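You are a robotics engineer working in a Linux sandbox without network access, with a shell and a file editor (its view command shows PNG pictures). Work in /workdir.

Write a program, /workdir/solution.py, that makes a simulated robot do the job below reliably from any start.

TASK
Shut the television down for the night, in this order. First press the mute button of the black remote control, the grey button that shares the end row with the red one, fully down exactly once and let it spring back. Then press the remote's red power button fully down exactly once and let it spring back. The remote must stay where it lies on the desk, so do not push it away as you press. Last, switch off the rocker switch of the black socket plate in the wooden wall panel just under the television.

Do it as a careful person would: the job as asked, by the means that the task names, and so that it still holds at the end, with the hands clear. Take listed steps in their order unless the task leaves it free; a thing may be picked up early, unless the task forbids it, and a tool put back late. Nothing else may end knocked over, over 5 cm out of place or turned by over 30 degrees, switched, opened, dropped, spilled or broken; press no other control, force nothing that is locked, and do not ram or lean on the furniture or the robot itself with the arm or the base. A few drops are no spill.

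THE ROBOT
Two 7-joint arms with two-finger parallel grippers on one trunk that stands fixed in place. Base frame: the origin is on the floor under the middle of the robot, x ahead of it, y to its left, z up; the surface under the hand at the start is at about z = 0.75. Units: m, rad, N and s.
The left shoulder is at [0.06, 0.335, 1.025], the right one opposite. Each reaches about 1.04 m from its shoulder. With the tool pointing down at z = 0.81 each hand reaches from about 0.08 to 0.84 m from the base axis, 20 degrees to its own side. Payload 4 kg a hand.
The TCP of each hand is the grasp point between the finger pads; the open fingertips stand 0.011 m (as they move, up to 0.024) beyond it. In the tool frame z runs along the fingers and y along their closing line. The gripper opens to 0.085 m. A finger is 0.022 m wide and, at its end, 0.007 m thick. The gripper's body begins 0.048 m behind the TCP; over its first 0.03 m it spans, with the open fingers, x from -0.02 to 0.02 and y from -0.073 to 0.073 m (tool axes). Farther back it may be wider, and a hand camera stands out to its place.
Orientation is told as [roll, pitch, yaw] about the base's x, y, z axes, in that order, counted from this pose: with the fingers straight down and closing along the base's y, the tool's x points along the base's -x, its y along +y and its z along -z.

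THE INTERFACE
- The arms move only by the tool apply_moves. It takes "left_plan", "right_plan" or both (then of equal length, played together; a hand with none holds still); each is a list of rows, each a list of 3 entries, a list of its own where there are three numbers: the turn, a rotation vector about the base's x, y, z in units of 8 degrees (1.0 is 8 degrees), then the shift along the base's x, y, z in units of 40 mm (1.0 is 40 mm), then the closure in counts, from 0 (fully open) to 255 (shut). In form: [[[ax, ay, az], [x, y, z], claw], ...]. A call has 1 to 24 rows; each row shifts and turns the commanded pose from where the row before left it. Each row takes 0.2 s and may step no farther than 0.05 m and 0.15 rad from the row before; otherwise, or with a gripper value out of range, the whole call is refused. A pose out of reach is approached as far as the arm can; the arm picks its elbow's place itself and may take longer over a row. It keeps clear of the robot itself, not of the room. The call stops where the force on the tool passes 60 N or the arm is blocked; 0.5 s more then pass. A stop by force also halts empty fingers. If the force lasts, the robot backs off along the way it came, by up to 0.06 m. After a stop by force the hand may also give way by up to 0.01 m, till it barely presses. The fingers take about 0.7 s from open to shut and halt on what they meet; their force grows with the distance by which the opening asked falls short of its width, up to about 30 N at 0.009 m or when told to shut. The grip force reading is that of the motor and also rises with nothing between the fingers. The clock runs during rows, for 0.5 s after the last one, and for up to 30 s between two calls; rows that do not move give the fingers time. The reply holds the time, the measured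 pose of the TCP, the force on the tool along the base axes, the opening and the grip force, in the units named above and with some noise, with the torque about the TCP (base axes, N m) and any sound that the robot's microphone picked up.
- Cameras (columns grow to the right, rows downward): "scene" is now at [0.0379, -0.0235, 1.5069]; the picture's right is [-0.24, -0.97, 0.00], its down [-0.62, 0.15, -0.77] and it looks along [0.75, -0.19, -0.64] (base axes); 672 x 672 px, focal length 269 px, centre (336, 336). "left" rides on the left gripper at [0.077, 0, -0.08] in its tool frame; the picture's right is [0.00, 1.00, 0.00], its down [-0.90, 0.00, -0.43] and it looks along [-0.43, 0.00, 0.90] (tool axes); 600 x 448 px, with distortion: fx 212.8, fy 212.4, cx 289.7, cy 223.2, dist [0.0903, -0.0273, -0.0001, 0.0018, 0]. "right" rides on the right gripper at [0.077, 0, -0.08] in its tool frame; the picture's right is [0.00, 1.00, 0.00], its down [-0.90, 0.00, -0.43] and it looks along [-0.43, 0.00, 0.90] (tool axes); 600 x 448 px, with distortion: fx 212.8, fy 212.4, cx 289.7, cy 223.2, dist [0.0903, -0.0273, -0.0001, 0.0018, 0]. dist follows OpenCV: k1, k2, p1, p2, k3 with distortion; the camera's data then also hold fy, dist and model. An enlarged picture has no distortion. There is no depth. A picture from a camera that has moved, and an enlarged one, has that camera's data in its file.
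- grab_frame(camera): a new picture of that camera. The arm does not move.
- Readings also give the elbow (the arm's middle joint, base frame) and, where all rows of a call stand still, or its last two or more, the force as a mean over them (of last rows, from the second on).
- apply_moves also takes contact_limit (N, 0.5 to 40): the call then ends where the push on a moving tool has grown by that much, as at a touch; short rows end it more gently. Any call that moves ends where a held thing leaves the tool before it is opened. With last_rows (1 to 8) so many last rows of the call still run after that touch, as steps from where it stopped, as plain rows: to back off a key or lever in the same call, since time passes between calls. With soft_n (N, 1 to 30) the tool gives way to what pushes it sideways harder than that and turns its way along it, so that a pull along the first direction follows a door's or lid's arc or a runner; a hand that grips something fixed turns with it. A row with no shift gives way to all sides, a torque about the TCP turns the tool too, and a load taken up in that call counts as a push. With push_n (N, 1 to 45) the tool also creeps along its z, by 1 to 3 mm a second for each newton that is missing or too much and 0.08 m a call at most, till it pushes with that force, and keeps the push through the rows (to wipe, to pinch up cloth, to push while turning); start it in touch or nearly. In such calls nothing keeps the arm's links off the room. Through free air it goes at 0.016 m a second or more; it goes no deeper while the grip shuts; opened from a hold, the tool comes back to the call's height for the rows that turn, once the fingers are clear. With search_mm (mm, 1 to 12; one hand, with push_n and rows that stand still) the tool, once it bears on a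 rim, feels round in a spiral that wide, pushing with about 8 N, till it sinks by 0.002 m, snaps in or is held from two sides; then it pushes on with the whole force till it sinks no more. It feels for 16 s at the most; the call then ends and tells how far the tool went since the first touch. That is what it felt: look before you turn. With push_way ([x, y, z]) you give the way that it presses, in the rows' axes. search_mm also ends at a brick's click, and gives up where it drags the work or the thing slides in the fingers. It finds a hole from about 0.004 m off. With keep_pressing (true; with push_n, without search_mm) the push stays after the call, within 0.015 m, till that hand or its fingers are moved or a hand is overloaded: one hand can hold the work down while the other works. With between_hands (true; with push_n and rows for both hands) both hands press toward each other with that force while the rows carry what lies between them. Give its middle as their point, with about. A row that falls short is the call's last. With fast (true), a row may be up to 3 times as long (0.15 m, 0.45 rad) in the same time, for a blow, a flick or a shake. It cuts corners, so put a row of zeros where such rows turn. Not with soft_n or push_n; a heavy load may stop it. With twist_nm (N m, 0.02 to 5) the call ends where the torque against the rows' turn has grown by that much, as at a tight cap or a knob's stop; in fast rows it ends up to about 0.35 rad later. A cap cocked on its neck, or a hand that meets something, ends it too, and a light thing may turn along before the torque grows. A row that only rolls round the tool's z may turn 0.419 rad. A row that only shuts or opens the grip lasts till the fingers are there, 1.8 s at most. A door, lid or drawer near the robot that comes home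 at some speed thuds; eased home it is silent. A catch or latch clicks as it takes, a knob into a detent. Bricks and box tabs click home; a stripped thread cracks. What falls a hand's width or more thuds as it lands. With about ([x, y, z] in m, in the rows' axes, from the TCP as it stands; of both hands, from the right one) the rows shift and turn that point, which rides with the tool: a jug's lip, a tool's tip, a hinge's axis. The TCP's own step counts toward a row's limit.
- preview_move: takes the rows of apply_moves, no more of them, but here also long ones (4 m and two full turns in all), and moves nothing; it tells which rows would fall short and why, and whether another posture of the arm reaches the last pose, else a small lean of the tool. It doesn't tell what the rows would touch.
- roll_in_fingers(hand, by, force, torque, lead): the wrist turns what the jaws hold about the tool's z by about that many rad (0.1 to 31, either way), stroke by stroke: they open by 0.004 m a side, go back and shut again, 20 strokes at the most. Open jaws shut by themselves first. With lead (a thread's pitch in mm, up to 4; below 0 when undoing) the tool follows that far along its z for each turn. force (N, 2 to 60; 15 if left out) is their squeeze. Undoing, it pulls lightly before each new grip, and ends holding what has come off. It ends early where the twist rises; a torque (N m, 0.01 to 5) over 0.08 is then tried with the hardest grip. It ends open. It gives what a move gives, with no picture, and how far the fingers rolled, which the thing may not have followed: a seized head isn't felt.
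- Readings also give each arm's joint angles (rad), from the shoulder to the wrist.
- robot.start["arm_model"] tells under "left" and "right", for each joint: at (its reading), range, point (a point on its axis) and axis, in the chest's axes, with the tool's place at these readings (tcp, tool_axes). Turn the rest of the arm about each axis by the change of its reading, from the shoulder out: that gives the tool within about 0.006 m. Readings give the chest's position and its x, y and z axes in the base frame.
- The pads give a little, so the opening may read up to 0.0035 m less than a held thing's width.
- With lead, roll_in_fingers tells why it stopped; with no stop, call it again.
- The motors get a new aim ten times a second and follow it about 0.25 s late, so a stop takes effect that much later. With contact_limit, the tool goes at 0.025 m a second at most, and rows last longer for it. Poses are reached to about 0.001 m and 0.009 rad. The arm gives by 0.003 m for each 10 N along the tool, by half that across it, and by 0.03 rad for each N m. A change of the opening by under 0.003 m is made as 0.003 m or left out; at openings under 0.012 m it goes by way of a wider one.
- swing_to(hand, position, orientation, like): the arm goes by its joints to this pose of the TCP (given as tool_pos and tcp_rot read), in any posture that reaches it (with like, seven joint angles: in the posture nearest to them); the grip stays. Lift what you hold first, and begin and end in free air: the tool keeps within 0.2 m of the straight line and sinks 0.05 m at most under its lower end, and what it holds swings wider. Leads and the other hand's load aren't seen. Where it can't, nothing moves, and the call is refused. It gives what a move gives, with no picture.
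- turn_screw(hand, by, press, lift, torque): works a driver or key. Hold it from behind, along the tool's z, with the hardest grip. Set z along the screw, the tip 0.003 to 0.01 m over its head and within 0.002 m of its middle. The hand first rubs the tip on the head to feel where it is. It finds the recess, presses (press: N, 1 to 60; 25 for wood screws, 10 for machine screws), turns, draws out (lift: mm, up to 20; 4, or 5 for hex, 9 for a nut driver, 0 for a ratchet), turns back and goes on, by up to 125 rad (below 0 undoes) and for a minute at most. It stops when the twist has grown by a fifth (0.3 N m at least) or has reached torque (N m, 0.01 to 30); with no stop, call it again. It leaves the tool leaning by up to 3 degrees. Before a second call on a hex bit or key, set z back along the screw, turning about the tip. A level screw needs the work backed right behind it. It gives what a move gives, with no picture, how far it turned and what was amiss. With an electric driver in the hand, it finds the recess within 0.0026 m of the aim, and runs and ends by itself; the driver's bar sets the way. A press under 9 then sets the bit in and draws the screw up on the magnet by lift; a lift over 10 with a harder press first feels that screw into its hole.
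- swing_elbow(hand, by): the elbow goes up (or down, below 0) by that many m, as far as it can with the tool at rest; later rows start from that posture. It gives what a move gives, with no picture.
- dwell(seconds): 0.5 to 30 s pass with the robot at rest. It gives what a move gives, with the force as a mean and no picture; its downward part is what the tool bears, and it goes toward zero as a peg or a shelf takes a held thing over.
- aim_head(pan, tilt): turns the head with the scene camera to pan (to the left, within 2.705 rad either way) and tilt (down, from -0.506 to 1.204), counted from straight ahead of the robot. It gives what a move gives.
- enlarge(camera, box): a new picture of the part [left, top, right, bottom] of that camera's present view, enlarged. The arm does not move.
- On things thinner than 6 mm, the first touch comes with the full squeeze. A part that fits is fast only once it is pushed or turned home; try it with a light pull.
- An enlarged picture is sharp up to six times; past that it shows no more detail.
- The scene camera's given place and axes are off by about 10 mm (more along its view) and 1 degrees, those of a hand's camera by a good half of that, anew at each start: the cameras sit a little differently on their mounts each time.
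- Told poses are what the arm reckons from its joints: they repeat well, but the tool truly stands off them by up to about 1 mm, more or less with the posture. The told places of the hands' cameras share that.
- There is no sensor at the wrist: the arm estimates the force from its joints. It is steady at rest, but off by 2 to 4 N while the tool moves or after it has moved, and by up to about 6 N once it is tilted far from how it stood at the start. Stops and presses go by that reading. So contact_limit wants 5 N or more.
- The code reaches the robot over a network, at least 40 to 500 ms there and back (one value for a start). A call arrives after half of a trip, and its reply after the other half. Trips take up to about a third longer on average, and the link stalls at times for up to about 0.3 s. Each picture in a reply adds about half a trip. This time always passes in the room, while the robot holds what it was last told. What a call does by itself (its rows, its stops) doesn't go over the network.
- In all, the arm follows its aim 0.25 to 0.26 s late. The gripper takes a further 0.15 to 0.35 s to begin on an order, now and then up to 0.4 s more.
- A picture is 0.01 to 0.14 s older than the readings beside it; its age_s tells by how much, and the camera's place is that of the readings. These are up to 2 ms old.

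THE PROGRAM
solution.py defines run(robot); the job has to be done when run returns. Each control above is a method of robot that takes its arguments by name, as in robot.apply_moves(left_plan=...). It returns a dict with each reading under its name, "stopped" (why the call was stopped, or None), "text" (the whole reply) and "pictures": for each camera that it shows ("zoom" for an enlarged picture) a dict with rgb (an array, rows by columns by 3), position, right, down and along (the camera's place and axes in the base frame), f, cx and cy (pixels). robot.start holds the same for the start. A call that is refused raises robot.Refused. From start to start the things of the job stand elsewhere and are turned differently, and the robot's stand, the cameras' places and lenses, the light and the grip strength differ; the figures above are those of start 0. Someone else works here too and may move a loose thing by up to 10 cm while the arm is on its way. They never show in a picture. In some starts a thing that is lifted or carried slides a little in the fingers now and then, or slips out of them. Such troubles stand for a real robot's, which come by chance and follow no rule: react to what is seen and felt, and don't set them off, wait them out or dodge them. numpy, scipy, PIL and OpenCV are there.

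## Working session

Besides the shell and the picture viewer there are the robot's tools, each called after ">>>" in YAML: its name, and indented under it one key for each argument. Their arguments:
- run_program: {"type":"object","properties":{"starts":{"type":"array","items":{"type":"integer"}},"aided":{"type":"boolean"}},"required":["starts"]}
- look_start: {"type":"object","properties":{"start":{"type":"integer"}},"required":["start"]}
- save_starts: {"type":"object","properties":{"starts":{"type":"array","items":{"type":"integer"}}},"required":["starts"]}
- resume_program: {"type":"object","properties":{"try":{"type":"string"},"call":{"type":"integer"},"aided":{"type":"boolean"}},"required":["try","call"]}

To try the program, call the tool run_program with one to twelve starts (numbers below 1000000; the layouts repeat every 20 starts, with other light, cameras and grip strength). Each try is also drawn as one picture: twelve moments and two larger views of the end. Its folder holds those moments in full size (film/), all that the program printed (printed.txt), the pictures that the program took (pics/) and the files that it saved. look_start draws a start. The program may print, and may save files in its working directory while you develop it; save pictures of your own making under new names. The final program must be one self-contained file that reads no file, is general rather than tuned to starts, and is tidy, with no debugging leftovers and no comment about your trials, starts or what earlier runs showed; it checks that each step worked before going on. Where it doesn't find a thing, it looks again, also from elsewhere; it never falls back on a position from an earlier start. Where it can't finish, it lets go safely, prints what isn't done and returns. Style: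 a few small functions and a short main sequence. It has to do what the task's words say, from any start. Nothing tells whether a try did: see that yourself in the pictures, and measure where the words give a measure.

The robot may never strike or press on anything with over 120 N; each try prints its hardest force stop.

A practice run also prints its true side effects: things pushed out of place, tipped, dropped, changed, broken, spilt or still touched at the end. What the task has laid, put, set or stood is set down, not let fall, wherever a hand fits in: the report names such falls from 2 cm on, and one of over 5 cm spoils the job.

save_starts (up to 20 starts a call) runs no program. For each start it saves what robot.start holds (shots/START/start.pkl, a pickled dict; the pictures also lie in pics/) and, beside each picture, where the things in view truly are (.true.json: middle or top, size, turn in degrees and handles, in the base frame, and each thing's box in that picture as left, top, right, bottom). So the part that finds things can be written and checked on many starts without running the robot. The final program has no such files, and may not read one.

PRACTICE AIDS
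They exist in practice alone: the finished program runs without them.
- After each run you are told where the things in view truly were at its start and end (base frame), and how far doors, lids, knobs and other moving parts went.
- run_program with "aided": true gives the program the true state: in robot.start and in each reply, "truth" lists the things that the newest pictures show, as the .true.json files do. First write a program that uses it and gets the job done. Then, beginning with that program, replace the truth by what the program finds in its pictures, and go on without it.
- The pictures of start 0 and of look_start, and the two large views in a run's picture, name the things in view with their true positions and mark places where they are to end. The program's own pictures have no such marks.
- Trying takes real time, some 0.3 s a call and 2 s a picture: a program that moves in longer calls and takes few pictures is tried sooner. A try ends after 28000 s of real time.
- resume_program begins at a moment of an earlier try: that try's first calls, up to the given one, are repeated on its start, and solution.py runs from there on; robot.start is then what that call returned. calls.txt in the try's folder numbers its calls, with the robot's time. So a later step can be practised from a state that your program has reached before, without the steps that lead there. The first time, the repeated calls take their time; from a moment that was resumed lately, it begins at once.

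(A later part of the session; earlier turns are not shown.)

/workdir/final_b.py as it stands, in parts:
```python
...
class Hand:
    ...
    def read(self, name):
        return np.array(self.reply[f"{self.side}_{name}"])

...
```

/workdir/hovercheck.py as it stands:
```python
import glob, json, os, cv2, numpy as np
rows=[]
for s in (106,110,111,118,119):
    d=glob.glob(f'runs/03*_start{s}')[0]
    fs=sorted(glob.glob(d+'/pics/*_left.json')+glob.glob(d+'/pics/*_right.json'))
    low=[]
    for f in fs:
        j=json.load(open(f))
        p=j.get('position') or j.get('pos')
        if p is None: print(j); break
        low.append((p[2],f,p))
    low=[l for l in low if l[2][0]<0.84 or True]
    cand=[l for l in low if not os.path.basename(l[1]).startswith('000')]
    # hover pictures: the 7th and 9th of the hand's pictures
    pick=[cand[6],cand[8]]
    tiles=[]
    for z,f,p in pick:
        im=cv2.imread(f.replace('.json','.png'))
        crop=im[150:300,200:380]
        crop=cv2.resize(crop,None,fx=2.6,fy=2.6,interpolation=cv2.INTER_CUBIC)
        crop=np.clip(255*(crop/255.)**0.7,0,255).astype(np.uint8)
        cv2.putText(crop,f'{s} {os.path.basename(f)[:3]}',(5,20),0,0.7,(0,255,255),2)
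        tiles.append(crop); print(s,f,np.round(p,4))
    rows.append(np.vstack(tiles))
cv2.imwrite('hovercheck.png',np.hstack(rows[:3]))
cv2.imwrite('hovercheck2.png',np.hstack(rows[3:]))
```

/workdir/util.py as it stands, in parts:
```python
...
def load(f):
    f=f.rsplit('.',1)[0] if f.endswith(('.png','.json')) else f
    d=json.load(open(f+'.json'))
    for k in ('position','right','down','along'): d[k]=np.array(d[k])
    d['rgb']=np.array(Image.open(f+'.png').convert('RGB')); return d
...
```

```bash
cd /workdir && sed -e "s/(106,110,111,118,119)/(913438,987659)/" -e "/hovercheck2/d" -e "s/hovercheck.png/hovercheck3.png/" hovercheck.py > hovercheck_b.py && python hovercheck_b.py && cmp solution.py final_b.py && echo unchanged
```

```text
913438 runs/032_start913438/pics/035_left.json [ 0.1874 -0.0014  0.9079]
913438 runs/032_start913438/pics/046_left.json [ 0.183  -0.0268  0.9084]
987659 runs/032_start987659/pics/032_right.json [ 0.7721 -0.0182  0.9078]
987659 runs/032_start987659/pics/042_right.json [0.7712 0.0072 0.9075]
unchanged
```

View /workdir/runs/032_start913438/film.png

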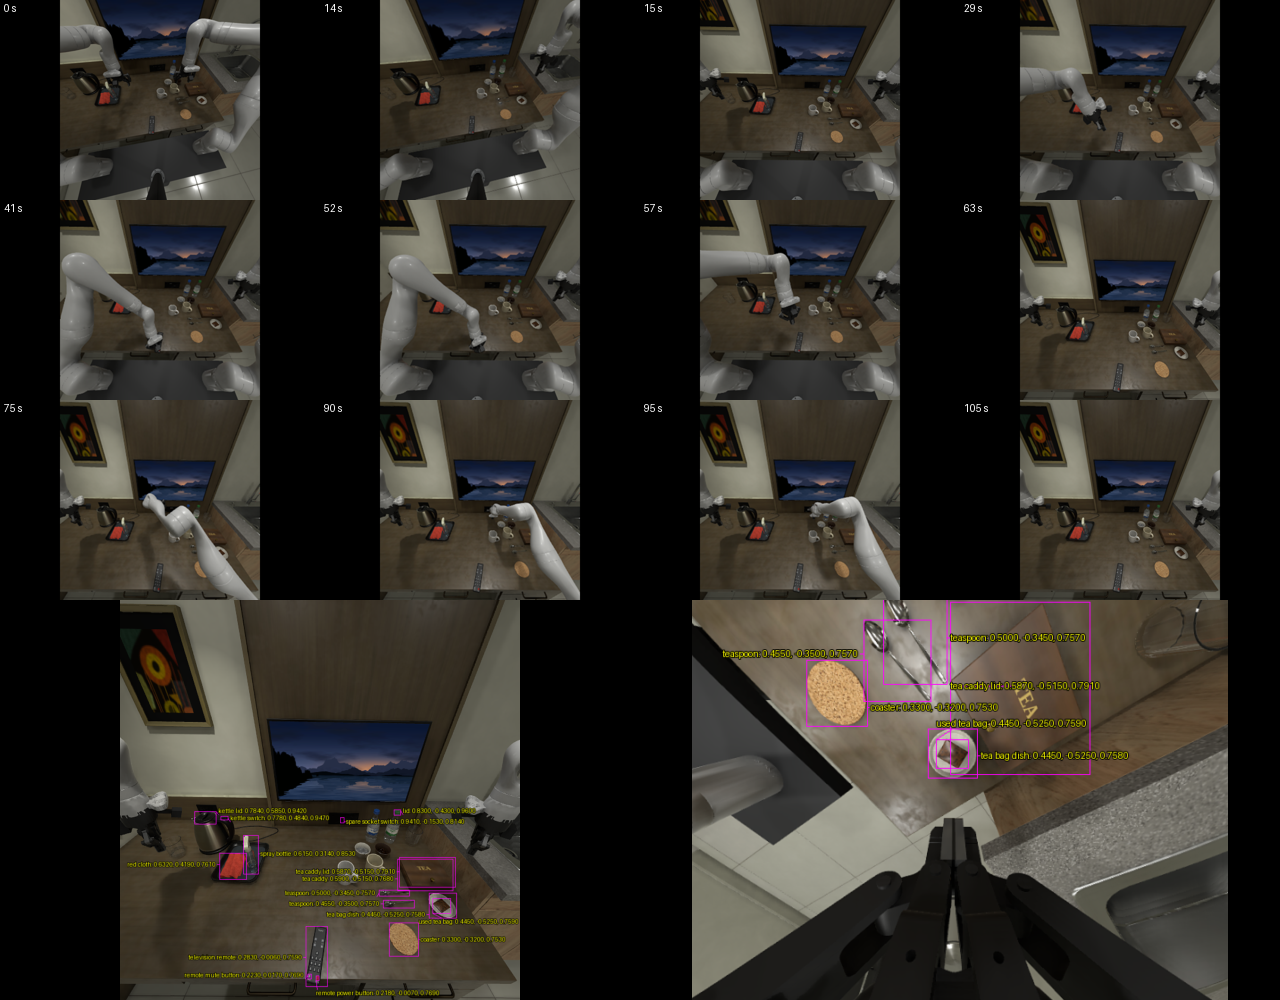

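View /workdir/hovercheck3.png

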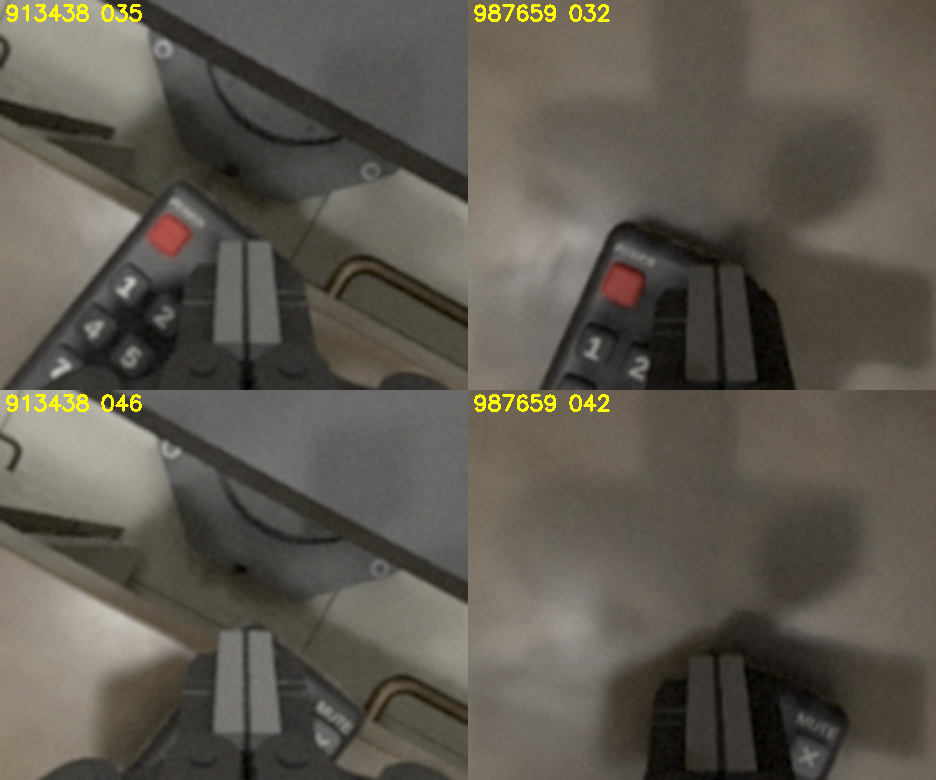

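```bash
cd /workdir && ls runs/032_start987659/film && cat > screens.py <<'EOF'
import glob, json, cv2, numpy as np, re
tiles=[]
runs=sorted(glob.glob('runs/03[012]_start*'), key=lambda d:(int(d.split('start')[1])%20,d))
for d in runs:
    s=int(d.split('start')[1]); L=s%20
    im=cv2.imread(d+'/film.png')[400:600,1020:1220].copy()
    cv2.putText(im,f'L{L} {s}',(3,14),0,0.5,(0,255,255),1)
    tiles.append(im)
cv2.imwrite('screens.png',np.vstack([np.hstack(tiles[i:i+8]) for i in range(0,32,8)]))
for L in range(20):
    things={}
    for f in glob.glob(f'shots/{L}/**/*.true.json',recursive=True):
        j=json.load(open(f))
        for t in (j if isinstance(j,list) else j.get('things',j.get('truth',[]))):
            things[t.get('name')]=t
    r=things.get('television remote'); w=things.get('spare socket switch')
    print(L, {k:r[k] for k in r if k in('middle','turn','turned','turn_deg')} if r else None, w and w.get('middle'))
print(sorted(things))
EOF
python screens.py
```

```text
00_0s.png
01_12s.png
02_14s.png
03_30s.png
04_35s.png
05_46s.png
06_53s.png
07_61s.png
08_67s.png
09_80s.png
10_88s.png
11_94s.png
0 {} None
1 {} None
2 {} None
3 {} None
4 {} None
5 {} None
6 {} None
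7 {} None
8 {} None
9 {} None
10 {} None
11 {} None
12 {} None
13 {} None
14 {} None
15 {} None
16 {} None
17 {} None
18 {} None
19 {} None
['coaster', 'mug', 'red cloth', 'remote channel down button', 'remote channel up button', 'remote mute button', 'remote number seven button', 'remote volume down button', 'remote volume up button', 'spare socket switch', 'spray bottle', 'teaspoon', 'television remote', 'tray']
```

View /workdir/screens.png

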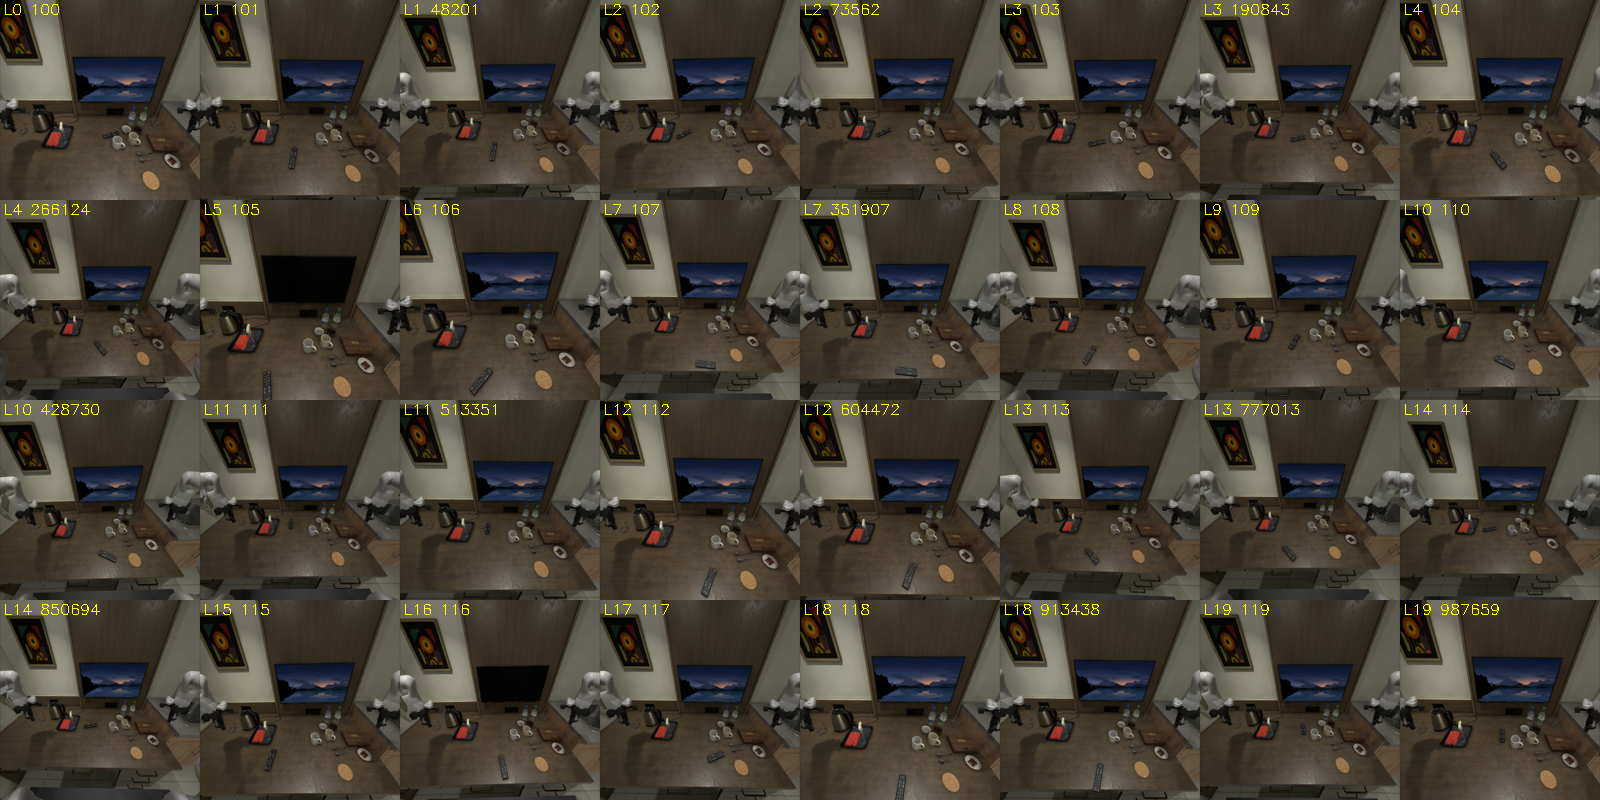

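```bash
cd /workdir && python - <<'EOF'
import glob, json, numpy as np
for L in range(20):
    things={}
    for f in glob.glob(f'shots/{L}/**/*.true.json',recursive=True):
        j=json.load(open(f))
        for t in (j if isinstance(j,list) else j.get('things',j.get('truth',[]))):
            things[t.get('name')]=t
    if L==0: print(things['television remote'])
    r=things['television remote']; w=things.get('spare socket switch')
    g=lambda t:[v for k,v in t.items() if isinstance(v,list) and len(v)==3][0]
    turn=[v for k,v in r.items() if 'turn' in k][0]
    p=np.array(g(r)); a=np.radians(turn+90); d=np.array([np.cos(a),np.sin(a),0])
    tip=p+0.075*d
    if w:
        tv=np.array(g(w)); to=tv-tip
        print(L, p, 'heading',round((turn+90+180)%360-180), 'switch',tv,'bearing off',round((np.degrees(np.arctan2(to[1],to[0])-a)+180)%360-180),'dist',round(np.linalg.norm(to[:2]),2))
    else: print(L,p,'heading',round((turn+90+180)%360-180))
EOF
```

```text
{'name': 'television remote', 'centre': [0.68, -0.097, 0.759], 'size': [0.044, 0.155, 0.018], 'yaw': 16.0, 'tilt': 0, 'foot_top_z': [0.75, 0.768], 'box': [89, 253, 190, 300]}Traceback (most recent call last):
  File "<stdin>", line 11, in <module>
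IndexError: list index out of range
```

```bash
cd /workdir && python - <<'EOF'
import glob, json, numpy as np
for L in range(20):
    things={}
    for f in glob.glob(f'shots/{L}/**/*.true.json',recursive=True):
        j=json.load(open(f))
        for t in (j if isinstance(j,list) else j.get('things',j.get('truth',[]))):
            things[t.get('name')]=t
    r=things['television remote']; w=things.get('spare socket switch')
    turn=r['yaw']
    p=np.array(r['centre']); a=np.radians(turn+90); d=np.array([np.cos(a),np.sin(a),0])
    tip=p+0.075*d
    if w:
        tv=np.array(w['centre']); to=tv-tip
        print(L, p, 'heading',round((turn+90+180)%360-180), 'switch',tv,'bearing off',round((np.degrees(np.arctan2(to[1],to[0])-a)+180)%360-180),'dist',round(np.linalg.norm(to[:2]),2))
    else: print(L,p,'heading',round((turn+90+180)%360-180))
EOF
```

```text
0 [ 0.68  -0.097  0.759] heading 106 switch [ 0.941 -0.153  0.814] bearing off -130 dist 0.31
1 [0.431 0.049 0.759] heading 173 switch [ 0.941 -0.203  0.814] bearing off 163 dist 0.64
2 [0.672 0.157 0.759] heading -58 switch [ 0.991 -0.153  0.814] bearing off 17 dist 0.37
3 [0.539 0.031 0.759] heading -76 switch [ 0.941 -0.153  0.814] bearing off 60 dist 0.4
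4 [0.423 0.001 0.759] heading 39 switch [ 0.941 -0.203  0.814] bearing off -68 dist 0.52
5 [0.331 0.177 0.759] heading 15 switch [ 0.941 -0.103  0.814] bearing off -44 dist 0.62
6 [0.325 0.112 0.759] heading 139 switch [ 0.941 -0.103  0.814] bearing off -160 dist 0.72
7 [ 0.307 -0.053  0.759] heading 84 switch [ 0.991 -0.153  0.814] bearing off -98 dist 0.7
8 [0.369 0.07  0.759] heading 151 switch [ 0.991 -0.153  0.814] bearing off -172 dist 0.73
9 [0.585 0.039 0.759] heading -26 switch [ 0.991 -0.153  0.814] bearing off 1 dist 0.37
10 [ 0.36  -0.041  0.759] heading -114 switch [ 0.941 -0.103  0.814] bearing off 115 dist 0.61
11 [0.702 0.113 0.759] heading 2 switch [ 0.941 -0.153  0.814] bearing off -61 dist 0.31
12 [ 0.315 -0.066  0.759] heading -26 switch [ 0.941 -0.153  0.814] bearing off 20 dist 0.56
13 [0.375 0.09  0.759] heading 47 switch [ 0.991 -0.153  0.814] bearing off -75 dist 0.64
14 [0.665 0.111 0.759] heading -76 switch [ 0.991 -0.153  0.814] bearing off 44 dist 0.36
15 [0.415 0.237 0.759] heading 175 switch [ 0.941 -0.153  0.814] bearing off 152 dist 0.72
16 [ 0.318 -0.014  0.759] heading 11 switch [ 0.941 -0.153  0.814] bearing off -27 dist 0.57
17 [ 0.399 -0.14   0.759] heading -68 switch [ 0.941 -0.153  0.814] bearing off 74 dist 0.52
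18 [ 0.284 -0.007  0.759] heading 170 switch [ 0.941 -0.153  0.814] bearing off 178 dist 0.75
19 [ 0.67  -0.026  0.759] heading 1 switch [ 0.941 -0.153  0.814] bearing off -34 dist 0.23
```

```bash
cd /workdir && cat > screens2.py <<'EOF'
import glob, cv2, numpy as np, collections, os
by=collections.defaultdict(list)
def blue(f):
    im=cv2.GaussianBlur(cv2.imread(f),(0,0),2).astype(float)
    b,r=im[...,0],im[...,2]
    return ((b>1.5*r+8)&(b>35)).mean()
for d in sorted(glob.glob('runs/*start*')):
    try: s=int(d.split('start')[1].split('_')[0])
    except: print('skip',d); continue
    fs=sorted(glob.glob(d+'/film/*.png'))
    if not fs: continue
    seq=''.join('L' if blue(f)>0.002 else '.' for f in fs)
    p=open(d+'/printed.txt').read() if os.path.exists(d+'/printed.txt') else ''
    by[s%20].append((os.path.basename(d),seq,'power' in p))
for L in (2,5,9,11,12,14,16,19):
    print('layout',L)
    for x in by[L]: print('   ',*x)
print('others with dark end:',[x for L in by if L not in (2,5,9,11,12,14,16,19) for x in by[L] if x[1].endswith('.')])
EOF
python screens2.py
```

```text
layout 2
    005_start2 LLLLLLLLLLLL True
    016_start22 LLLLLLLLLLLL True
    029_start42 LLLLLLLLLLLL True
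    031_start102 LLLLLLLLLLLL True
    032_start73562 LLLLLLLLLLLL True
layout 5
    009_start25 LLLLLL...... True
    010_start25 LLL.L....... False
    015_start45 LLLLLL...... True
    030_start105 LLLLLL...... True
layout 9
    015_start29 LLLLLLLLLLLL True
    030_start109 LLLLLLLLLLLL True
layout 11
    005_start11 LLLLLLLLLLLL True
    006_start11 LLLLLLLLLLLL True
    025_start31 LLLLLLLLLLLL True
    031_start111 LLLLLLLLLLLL True
    032_start513351 LLLLLLLLLLLL True
layout 12
    008_start12 LLLLLLLLLLLL True
    010_start12 LLLLLLLLLLLL False
    011_start12 LLLLL.L.LL.. False
    012_start12 L.....LL..L. False
    013_start12 LLLL.....L.. False
    014_start12 L......LLL.L False
    025_start32 LLLLLLLLLLLL True
    029_start52 LLLLLLLLLLLL True
    031_start112 LLLLLLLLLLLL True
    032_start604472 LLLLLLLLLLLL True
layout 14
    015_start34 LLLLLLLLLLLL True
    031_start114 LLLLLLLLLLLL True
    032_start850694 LLLLLLLLLLLL True
layout 16
    016_start36 LLLLLL...... True
    031_start116 LLLLLL...... True
layout 19
    005_start19 LLLLLLLLLLLL True
    006_start19 LLLLLLLLLLLL True
    025_start39 LLLLLLLLLLLL True
    031_start119 LLLLLLLLLLLL True
    032_start987659 LLLLLLLLLLLL True
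others with dark end: [('009_start24', 'LLLLLL......', True), ('024_start44', 'L...........', False)]
```

```bash
cd /workdir && ls -d runs/*start4 runs/*start24 runs/*start44 runs/*start104 2>/dev/null; for d in runs/009_start24 runs/024_start44 runs/008_start12 runs/010_start12 runs/011_start12 runs/012_start12; do echo "== $d"; ls $d; head -c 1800 $d/printed.txt; done; ls
```

```text
runs/009_start24
runs/015_start44
runs/024_start44
runs/030_start104
== runs/009_start24
calls.txt
film
film.png
pics
printed.txt
solution.py
   guess [0.487 0.044 0.771 5.411] left [146.  22.   0.]
   view 16 [ 477.3   36.2  771.1 5373.6] 0.19 [ 0.3  1.3  1.3 -0.1]
   view 16 [ 472.    39.9  772.3 5374.5] 0.19 [ 0.6  1.4  1.3 -1.7]
   view 15 [ 471.9   39.9  772.3 5378.1] 0.2 [ 0.9  1.8  1.  -2. ]
   view 16 [ 471.9   40.   772.  5375. ] 0.21 [ 0.5  2.   0.8 -0. ]
   view 16 [ 471.9   40.   771.9 5375.4] 0.21 [ 0.6  2.1  0.4 -0.1]
   confirm 11 11 0.7
   confirm 0 0 0
   push 12.5 [ 0.7 -0.5 -8.6] [-1.5  1.6  8.5] 1 [479.6  30.1 768.9]
mute button pressed
   confirm 15 15 0.7
   confirm 7 7 0.7
   push 12.5 [ 0.6 -0.6 -9.3] [-1.8 -0.8  6.2] 1 [464.   49.8 768.9]
power button pressed
trying again: the socket plate was not found
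not done: the socket switch (the socket plate was not found)
== runs/024_start44
calls.txt
film
film.png
pics
printed.txt
solution.py
   view 5 [16, 16, 16, 16, 16] [ 472.4   41.7  772.9 5381.8] 0.25
left [146.68572856  22.           0.        ] 308.3523786223548
15 .D..DDDDDDDDDDDDDDDDDDDDDDDDDDDDDDDDDDDDDDDDDDDDDDDDDDDDDDDD [0.5, 2.4, 1.0, 1.8, 1.2, 1.1, 0.4, 2.2, 0.1, 1.3, 1.1, 0.3, 1.2, 2.4, 1.8]
45 DDDDDDDDDDDDDDDDDDDDDDDDDDDDDDDDDDDDDDDDDDDDDDDDDDDDDDDDDDDD [0.5, 0.9, 2.0, 0.3, 3.3, 2.0, 2.0, 0.8, 0.4, 2.0, 2.5, 3.5, 1.9, 1.7, 1.6]
== runs/008_start12
calls.txt
film
film.png
pics
printed.txt
solution.py
   parked [-0.08 -0.03  0.56  1.76  0.01  1.4   1.59] [0.05 0.34 1.44]
   parked [-0.23 -0.03  0.39  1.77  0.01  1.39  1.58] [ 0.05 -0.33  1.44]
   match 0.73
   guess [ 0.354 -0.104  0.771  4.259] right [-52.  22.   0.]
   match 0.89
   view 16 [ 373.3  -95.8  774.4 4252.1] [-0.9 -0.  -1.2  2.3 -2.3 -1. ] 0.18 [ 0.4  0.2 -0.2  1.7 -0.   1.2  1.6]
   match 0.86
   view 16 [ 371.6  -96.3  775.3 4253. ] [-0.2  1.  -2.1 -1.1  4.1  2.3] 0.19 [ 0.2  0.4 -0.   1.5 -0.3  1.4  1.3]
   match 0.86
   view 16 [ 372.6  -95.4  771.5 4244.6] [-0.7  0.3  1.3 -4.2 -0.2 -6.9] 0.2 [-0.1  0.4 -0.3  1.6 -0.2  1.4  2.9]
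   match 0.86
   view 16 [ 372.6  -95.5  772.  4239.8] [ -0.6   0.6   0.9  -4.4   0.9 -11.2] 0.23 [ 0.   0.4 -0.2  1.5 -0.3  1.4  2.1]
   match 0.85
   view 16 [ 372.7  -95.6  772.2 4240.4] [ 0.7  1.4  1.3 -6.4  4.1 -9.9] 0.24 [ 0.1  0.5 -0.2  1.8 -0.3  1.   2.1]
   confirm {0: 1.1, 1: 0.3, 2: 0.3, 3: 0.8, 4: 0.6, 5: 0.7, 6: 0.6, 7: 0.2, 8: 0.3, 9: 0.3, 10: 0.3, 11: 0.4, 12: 0.4, 13: 0.2, 14: 0.2, 15: 0.3}
   confirm {2: 0.2, 3: 0.4, 6: 0.5, 7: 0.3, 8: 0.3, 9: 0.5, 10: 0.4, 11: 0.5, 12: 0.4, 13: 0.4, 14: 0.4, 15: 0.3}
   push 12.5 [ 0.   0.  -8.8] [-1.4 -0.2  8.4] 1 [ 367.9 -107.2  768.8]
mute button pressed
   confirm {0: 1.0, 1: 0.5, 2: 0.3, 3: 0.7, 4: 0.1, 5: 0.2, 6: 0.5, 7: 0.3, 8: 0.5, 9: 0.0, 10: 0.7, 11: 0.4, 12: 0.1, 13: 0.1, 14: 0.6, 15: 0.4}
   confirm {2: 0.4, 5: 0.8, 6: 0.6, 8: 0.5, 9: 0.5, 10: 0.4, 11: 0.5, 12: 0.3, 13: 0.3, 14: 0.6, 15: 0.4}
   push 12.5 [ 0.9  0.3 -8.6] [-1.6 -2.3  8.5] 1 [379.5 -85.6 768.8]
power button pressed
   size [0.214 0.108]
   plate [ 0.908 -0.168  0.824  0.   ] right [  0. -50.   0.]
   view 1 [ 921.  -156.   840.6   -0. ] [-0.5 -0.8 -0.1 -0.9  0.5  0.1] 0.0 [ 0.1  0.6 -0.4  1.2  0.6  0.9  2.5]
   view 1 [ 931.5 -153.5  834.5   -0. == runs/010_start12
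calls.txt
film
film.png
pics
printed.txt
solution.py
place [ 0.373 -0.095] heading 333 tv 59
12.5 2 down ('click', np.float64(12.4), 59) up None 59
15 0.6 down (None, np.float64(16.0), 59) up None 59
12.5 6 down ('click', np.float64(11.8), 59) up None 59
place [0.379 0.113] heading 16 tv 59
12.5 2 down ('click', np.float64(11.5), 0) up None 0
15 0.6 down (None, np.float64(16.8), 59) up None 0
12.5 6 down ('click', np.float64(10.9), 59) up None 59
== runs/011_start12
calls.txt
film
film.png
pics
printed.txt
solution.py
place [0.3789 0.1128 0.772  4.9846] ON
12.5 2 ON [click 12N [76.4 25.4 68.9] off] [ 1N [76.3 25.4 95.6] off]
11 2 off [click 7N [75.8 25.1 69. ] ON] [ 7N [75.8 25.1 69. ] ON] [ 7N [75.8 25.1 69. ] ON] [ 7N [75.8 25.1 69. ] ON] [ 7N [75.8 25.1 69. ] ON] [ 2N [76.1 25.4 97.5] ON]
15 0.7 ON [click 18N [77.3 25.2 68.6] off] [ 0N [77.  26.1 92.8] off]
15 2 off [click 13N [76.6 26.3 68.7] ON] [ 13N [76.7 26.1 68.7] ON] [ 13N [76.6 25.9 68.7] ON] [ 13N [76.6 25.9 68.7] ON] [ 1N [75.7 25.6 94.2] off]
15 0.7 off [click 18N [76.8 25.1 68.7] ON] [ 18N [77.  24.9 68.7] ON] [ 18N [77.1 24.8 68.7] ON] [ 1N [76.4 25.4 93.1] ON]
18 2 ON [click 22N [76.2 25.1 68.7] off] [ 21N [76.5 24.9 68.7] off] [ 21N [76.7 24.8 68.7] off] [ 2N [76.3 25.2 91.4] off]
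Traceback (most recent call last):
  File "solution.py", line 575, in run
    hover(hand, fix, angles, POWER)
    ~~~~~^^^^^^^^^^^^^^^^^^^^^^^^^^
  File "solution.py", line 488, in hover
    confirm_remote(hand, fix)
    ~~~~~~~~~~~~~~^^^^^^^^^^^
  File "solution.py", line 481, in confirm_remote
    raise Trouble("the remote has been moved")
<run_path>.Trouble: the remote has been moved
== runs/012_start12
calls.txt
film
film.png
pics
printed.txt
solution.py
14 1.0 15D 14 15 16 17 15 14 14 14 14 15 15 [0.3779 0.1111 0.772  4.9754]
14 4 13 14 13 13 13U 14 17 13 14 14D 14 14 [0.3775 0.1113 0.772  4.9751]
14 40 13 14 13U 13 12 13 14 13 14 16 14 14 [0.3732 0.1151 0.772  4.9938]
12 4 9 9 8 8 7 9 8 10 7 8 8 10 [0.3713 0.1153 0.772  4.9987]
12 40 9 9 9D 9 7 10 9 8 10 9 7 10 [0.3705 0.1162 0.772  5.0046]
__pycache__
base.py
ex1.py
final_a.py
final_b.py
harness.py
hovercheck.png
hovercheck.py
hovercheck2.png
hovercheck3.png
hovercheck_b.py
main.py
model.py
mont.py
pics
runs
screens.png
screens.py
screens2.py
shots
solution.py
start0
summ.py
t1.py
t10.py
t2.py
t3.py
t4.py
t5.py
t6.py
t7.py
t8.py
t9.py
tv.py
util.py
v47.png
```

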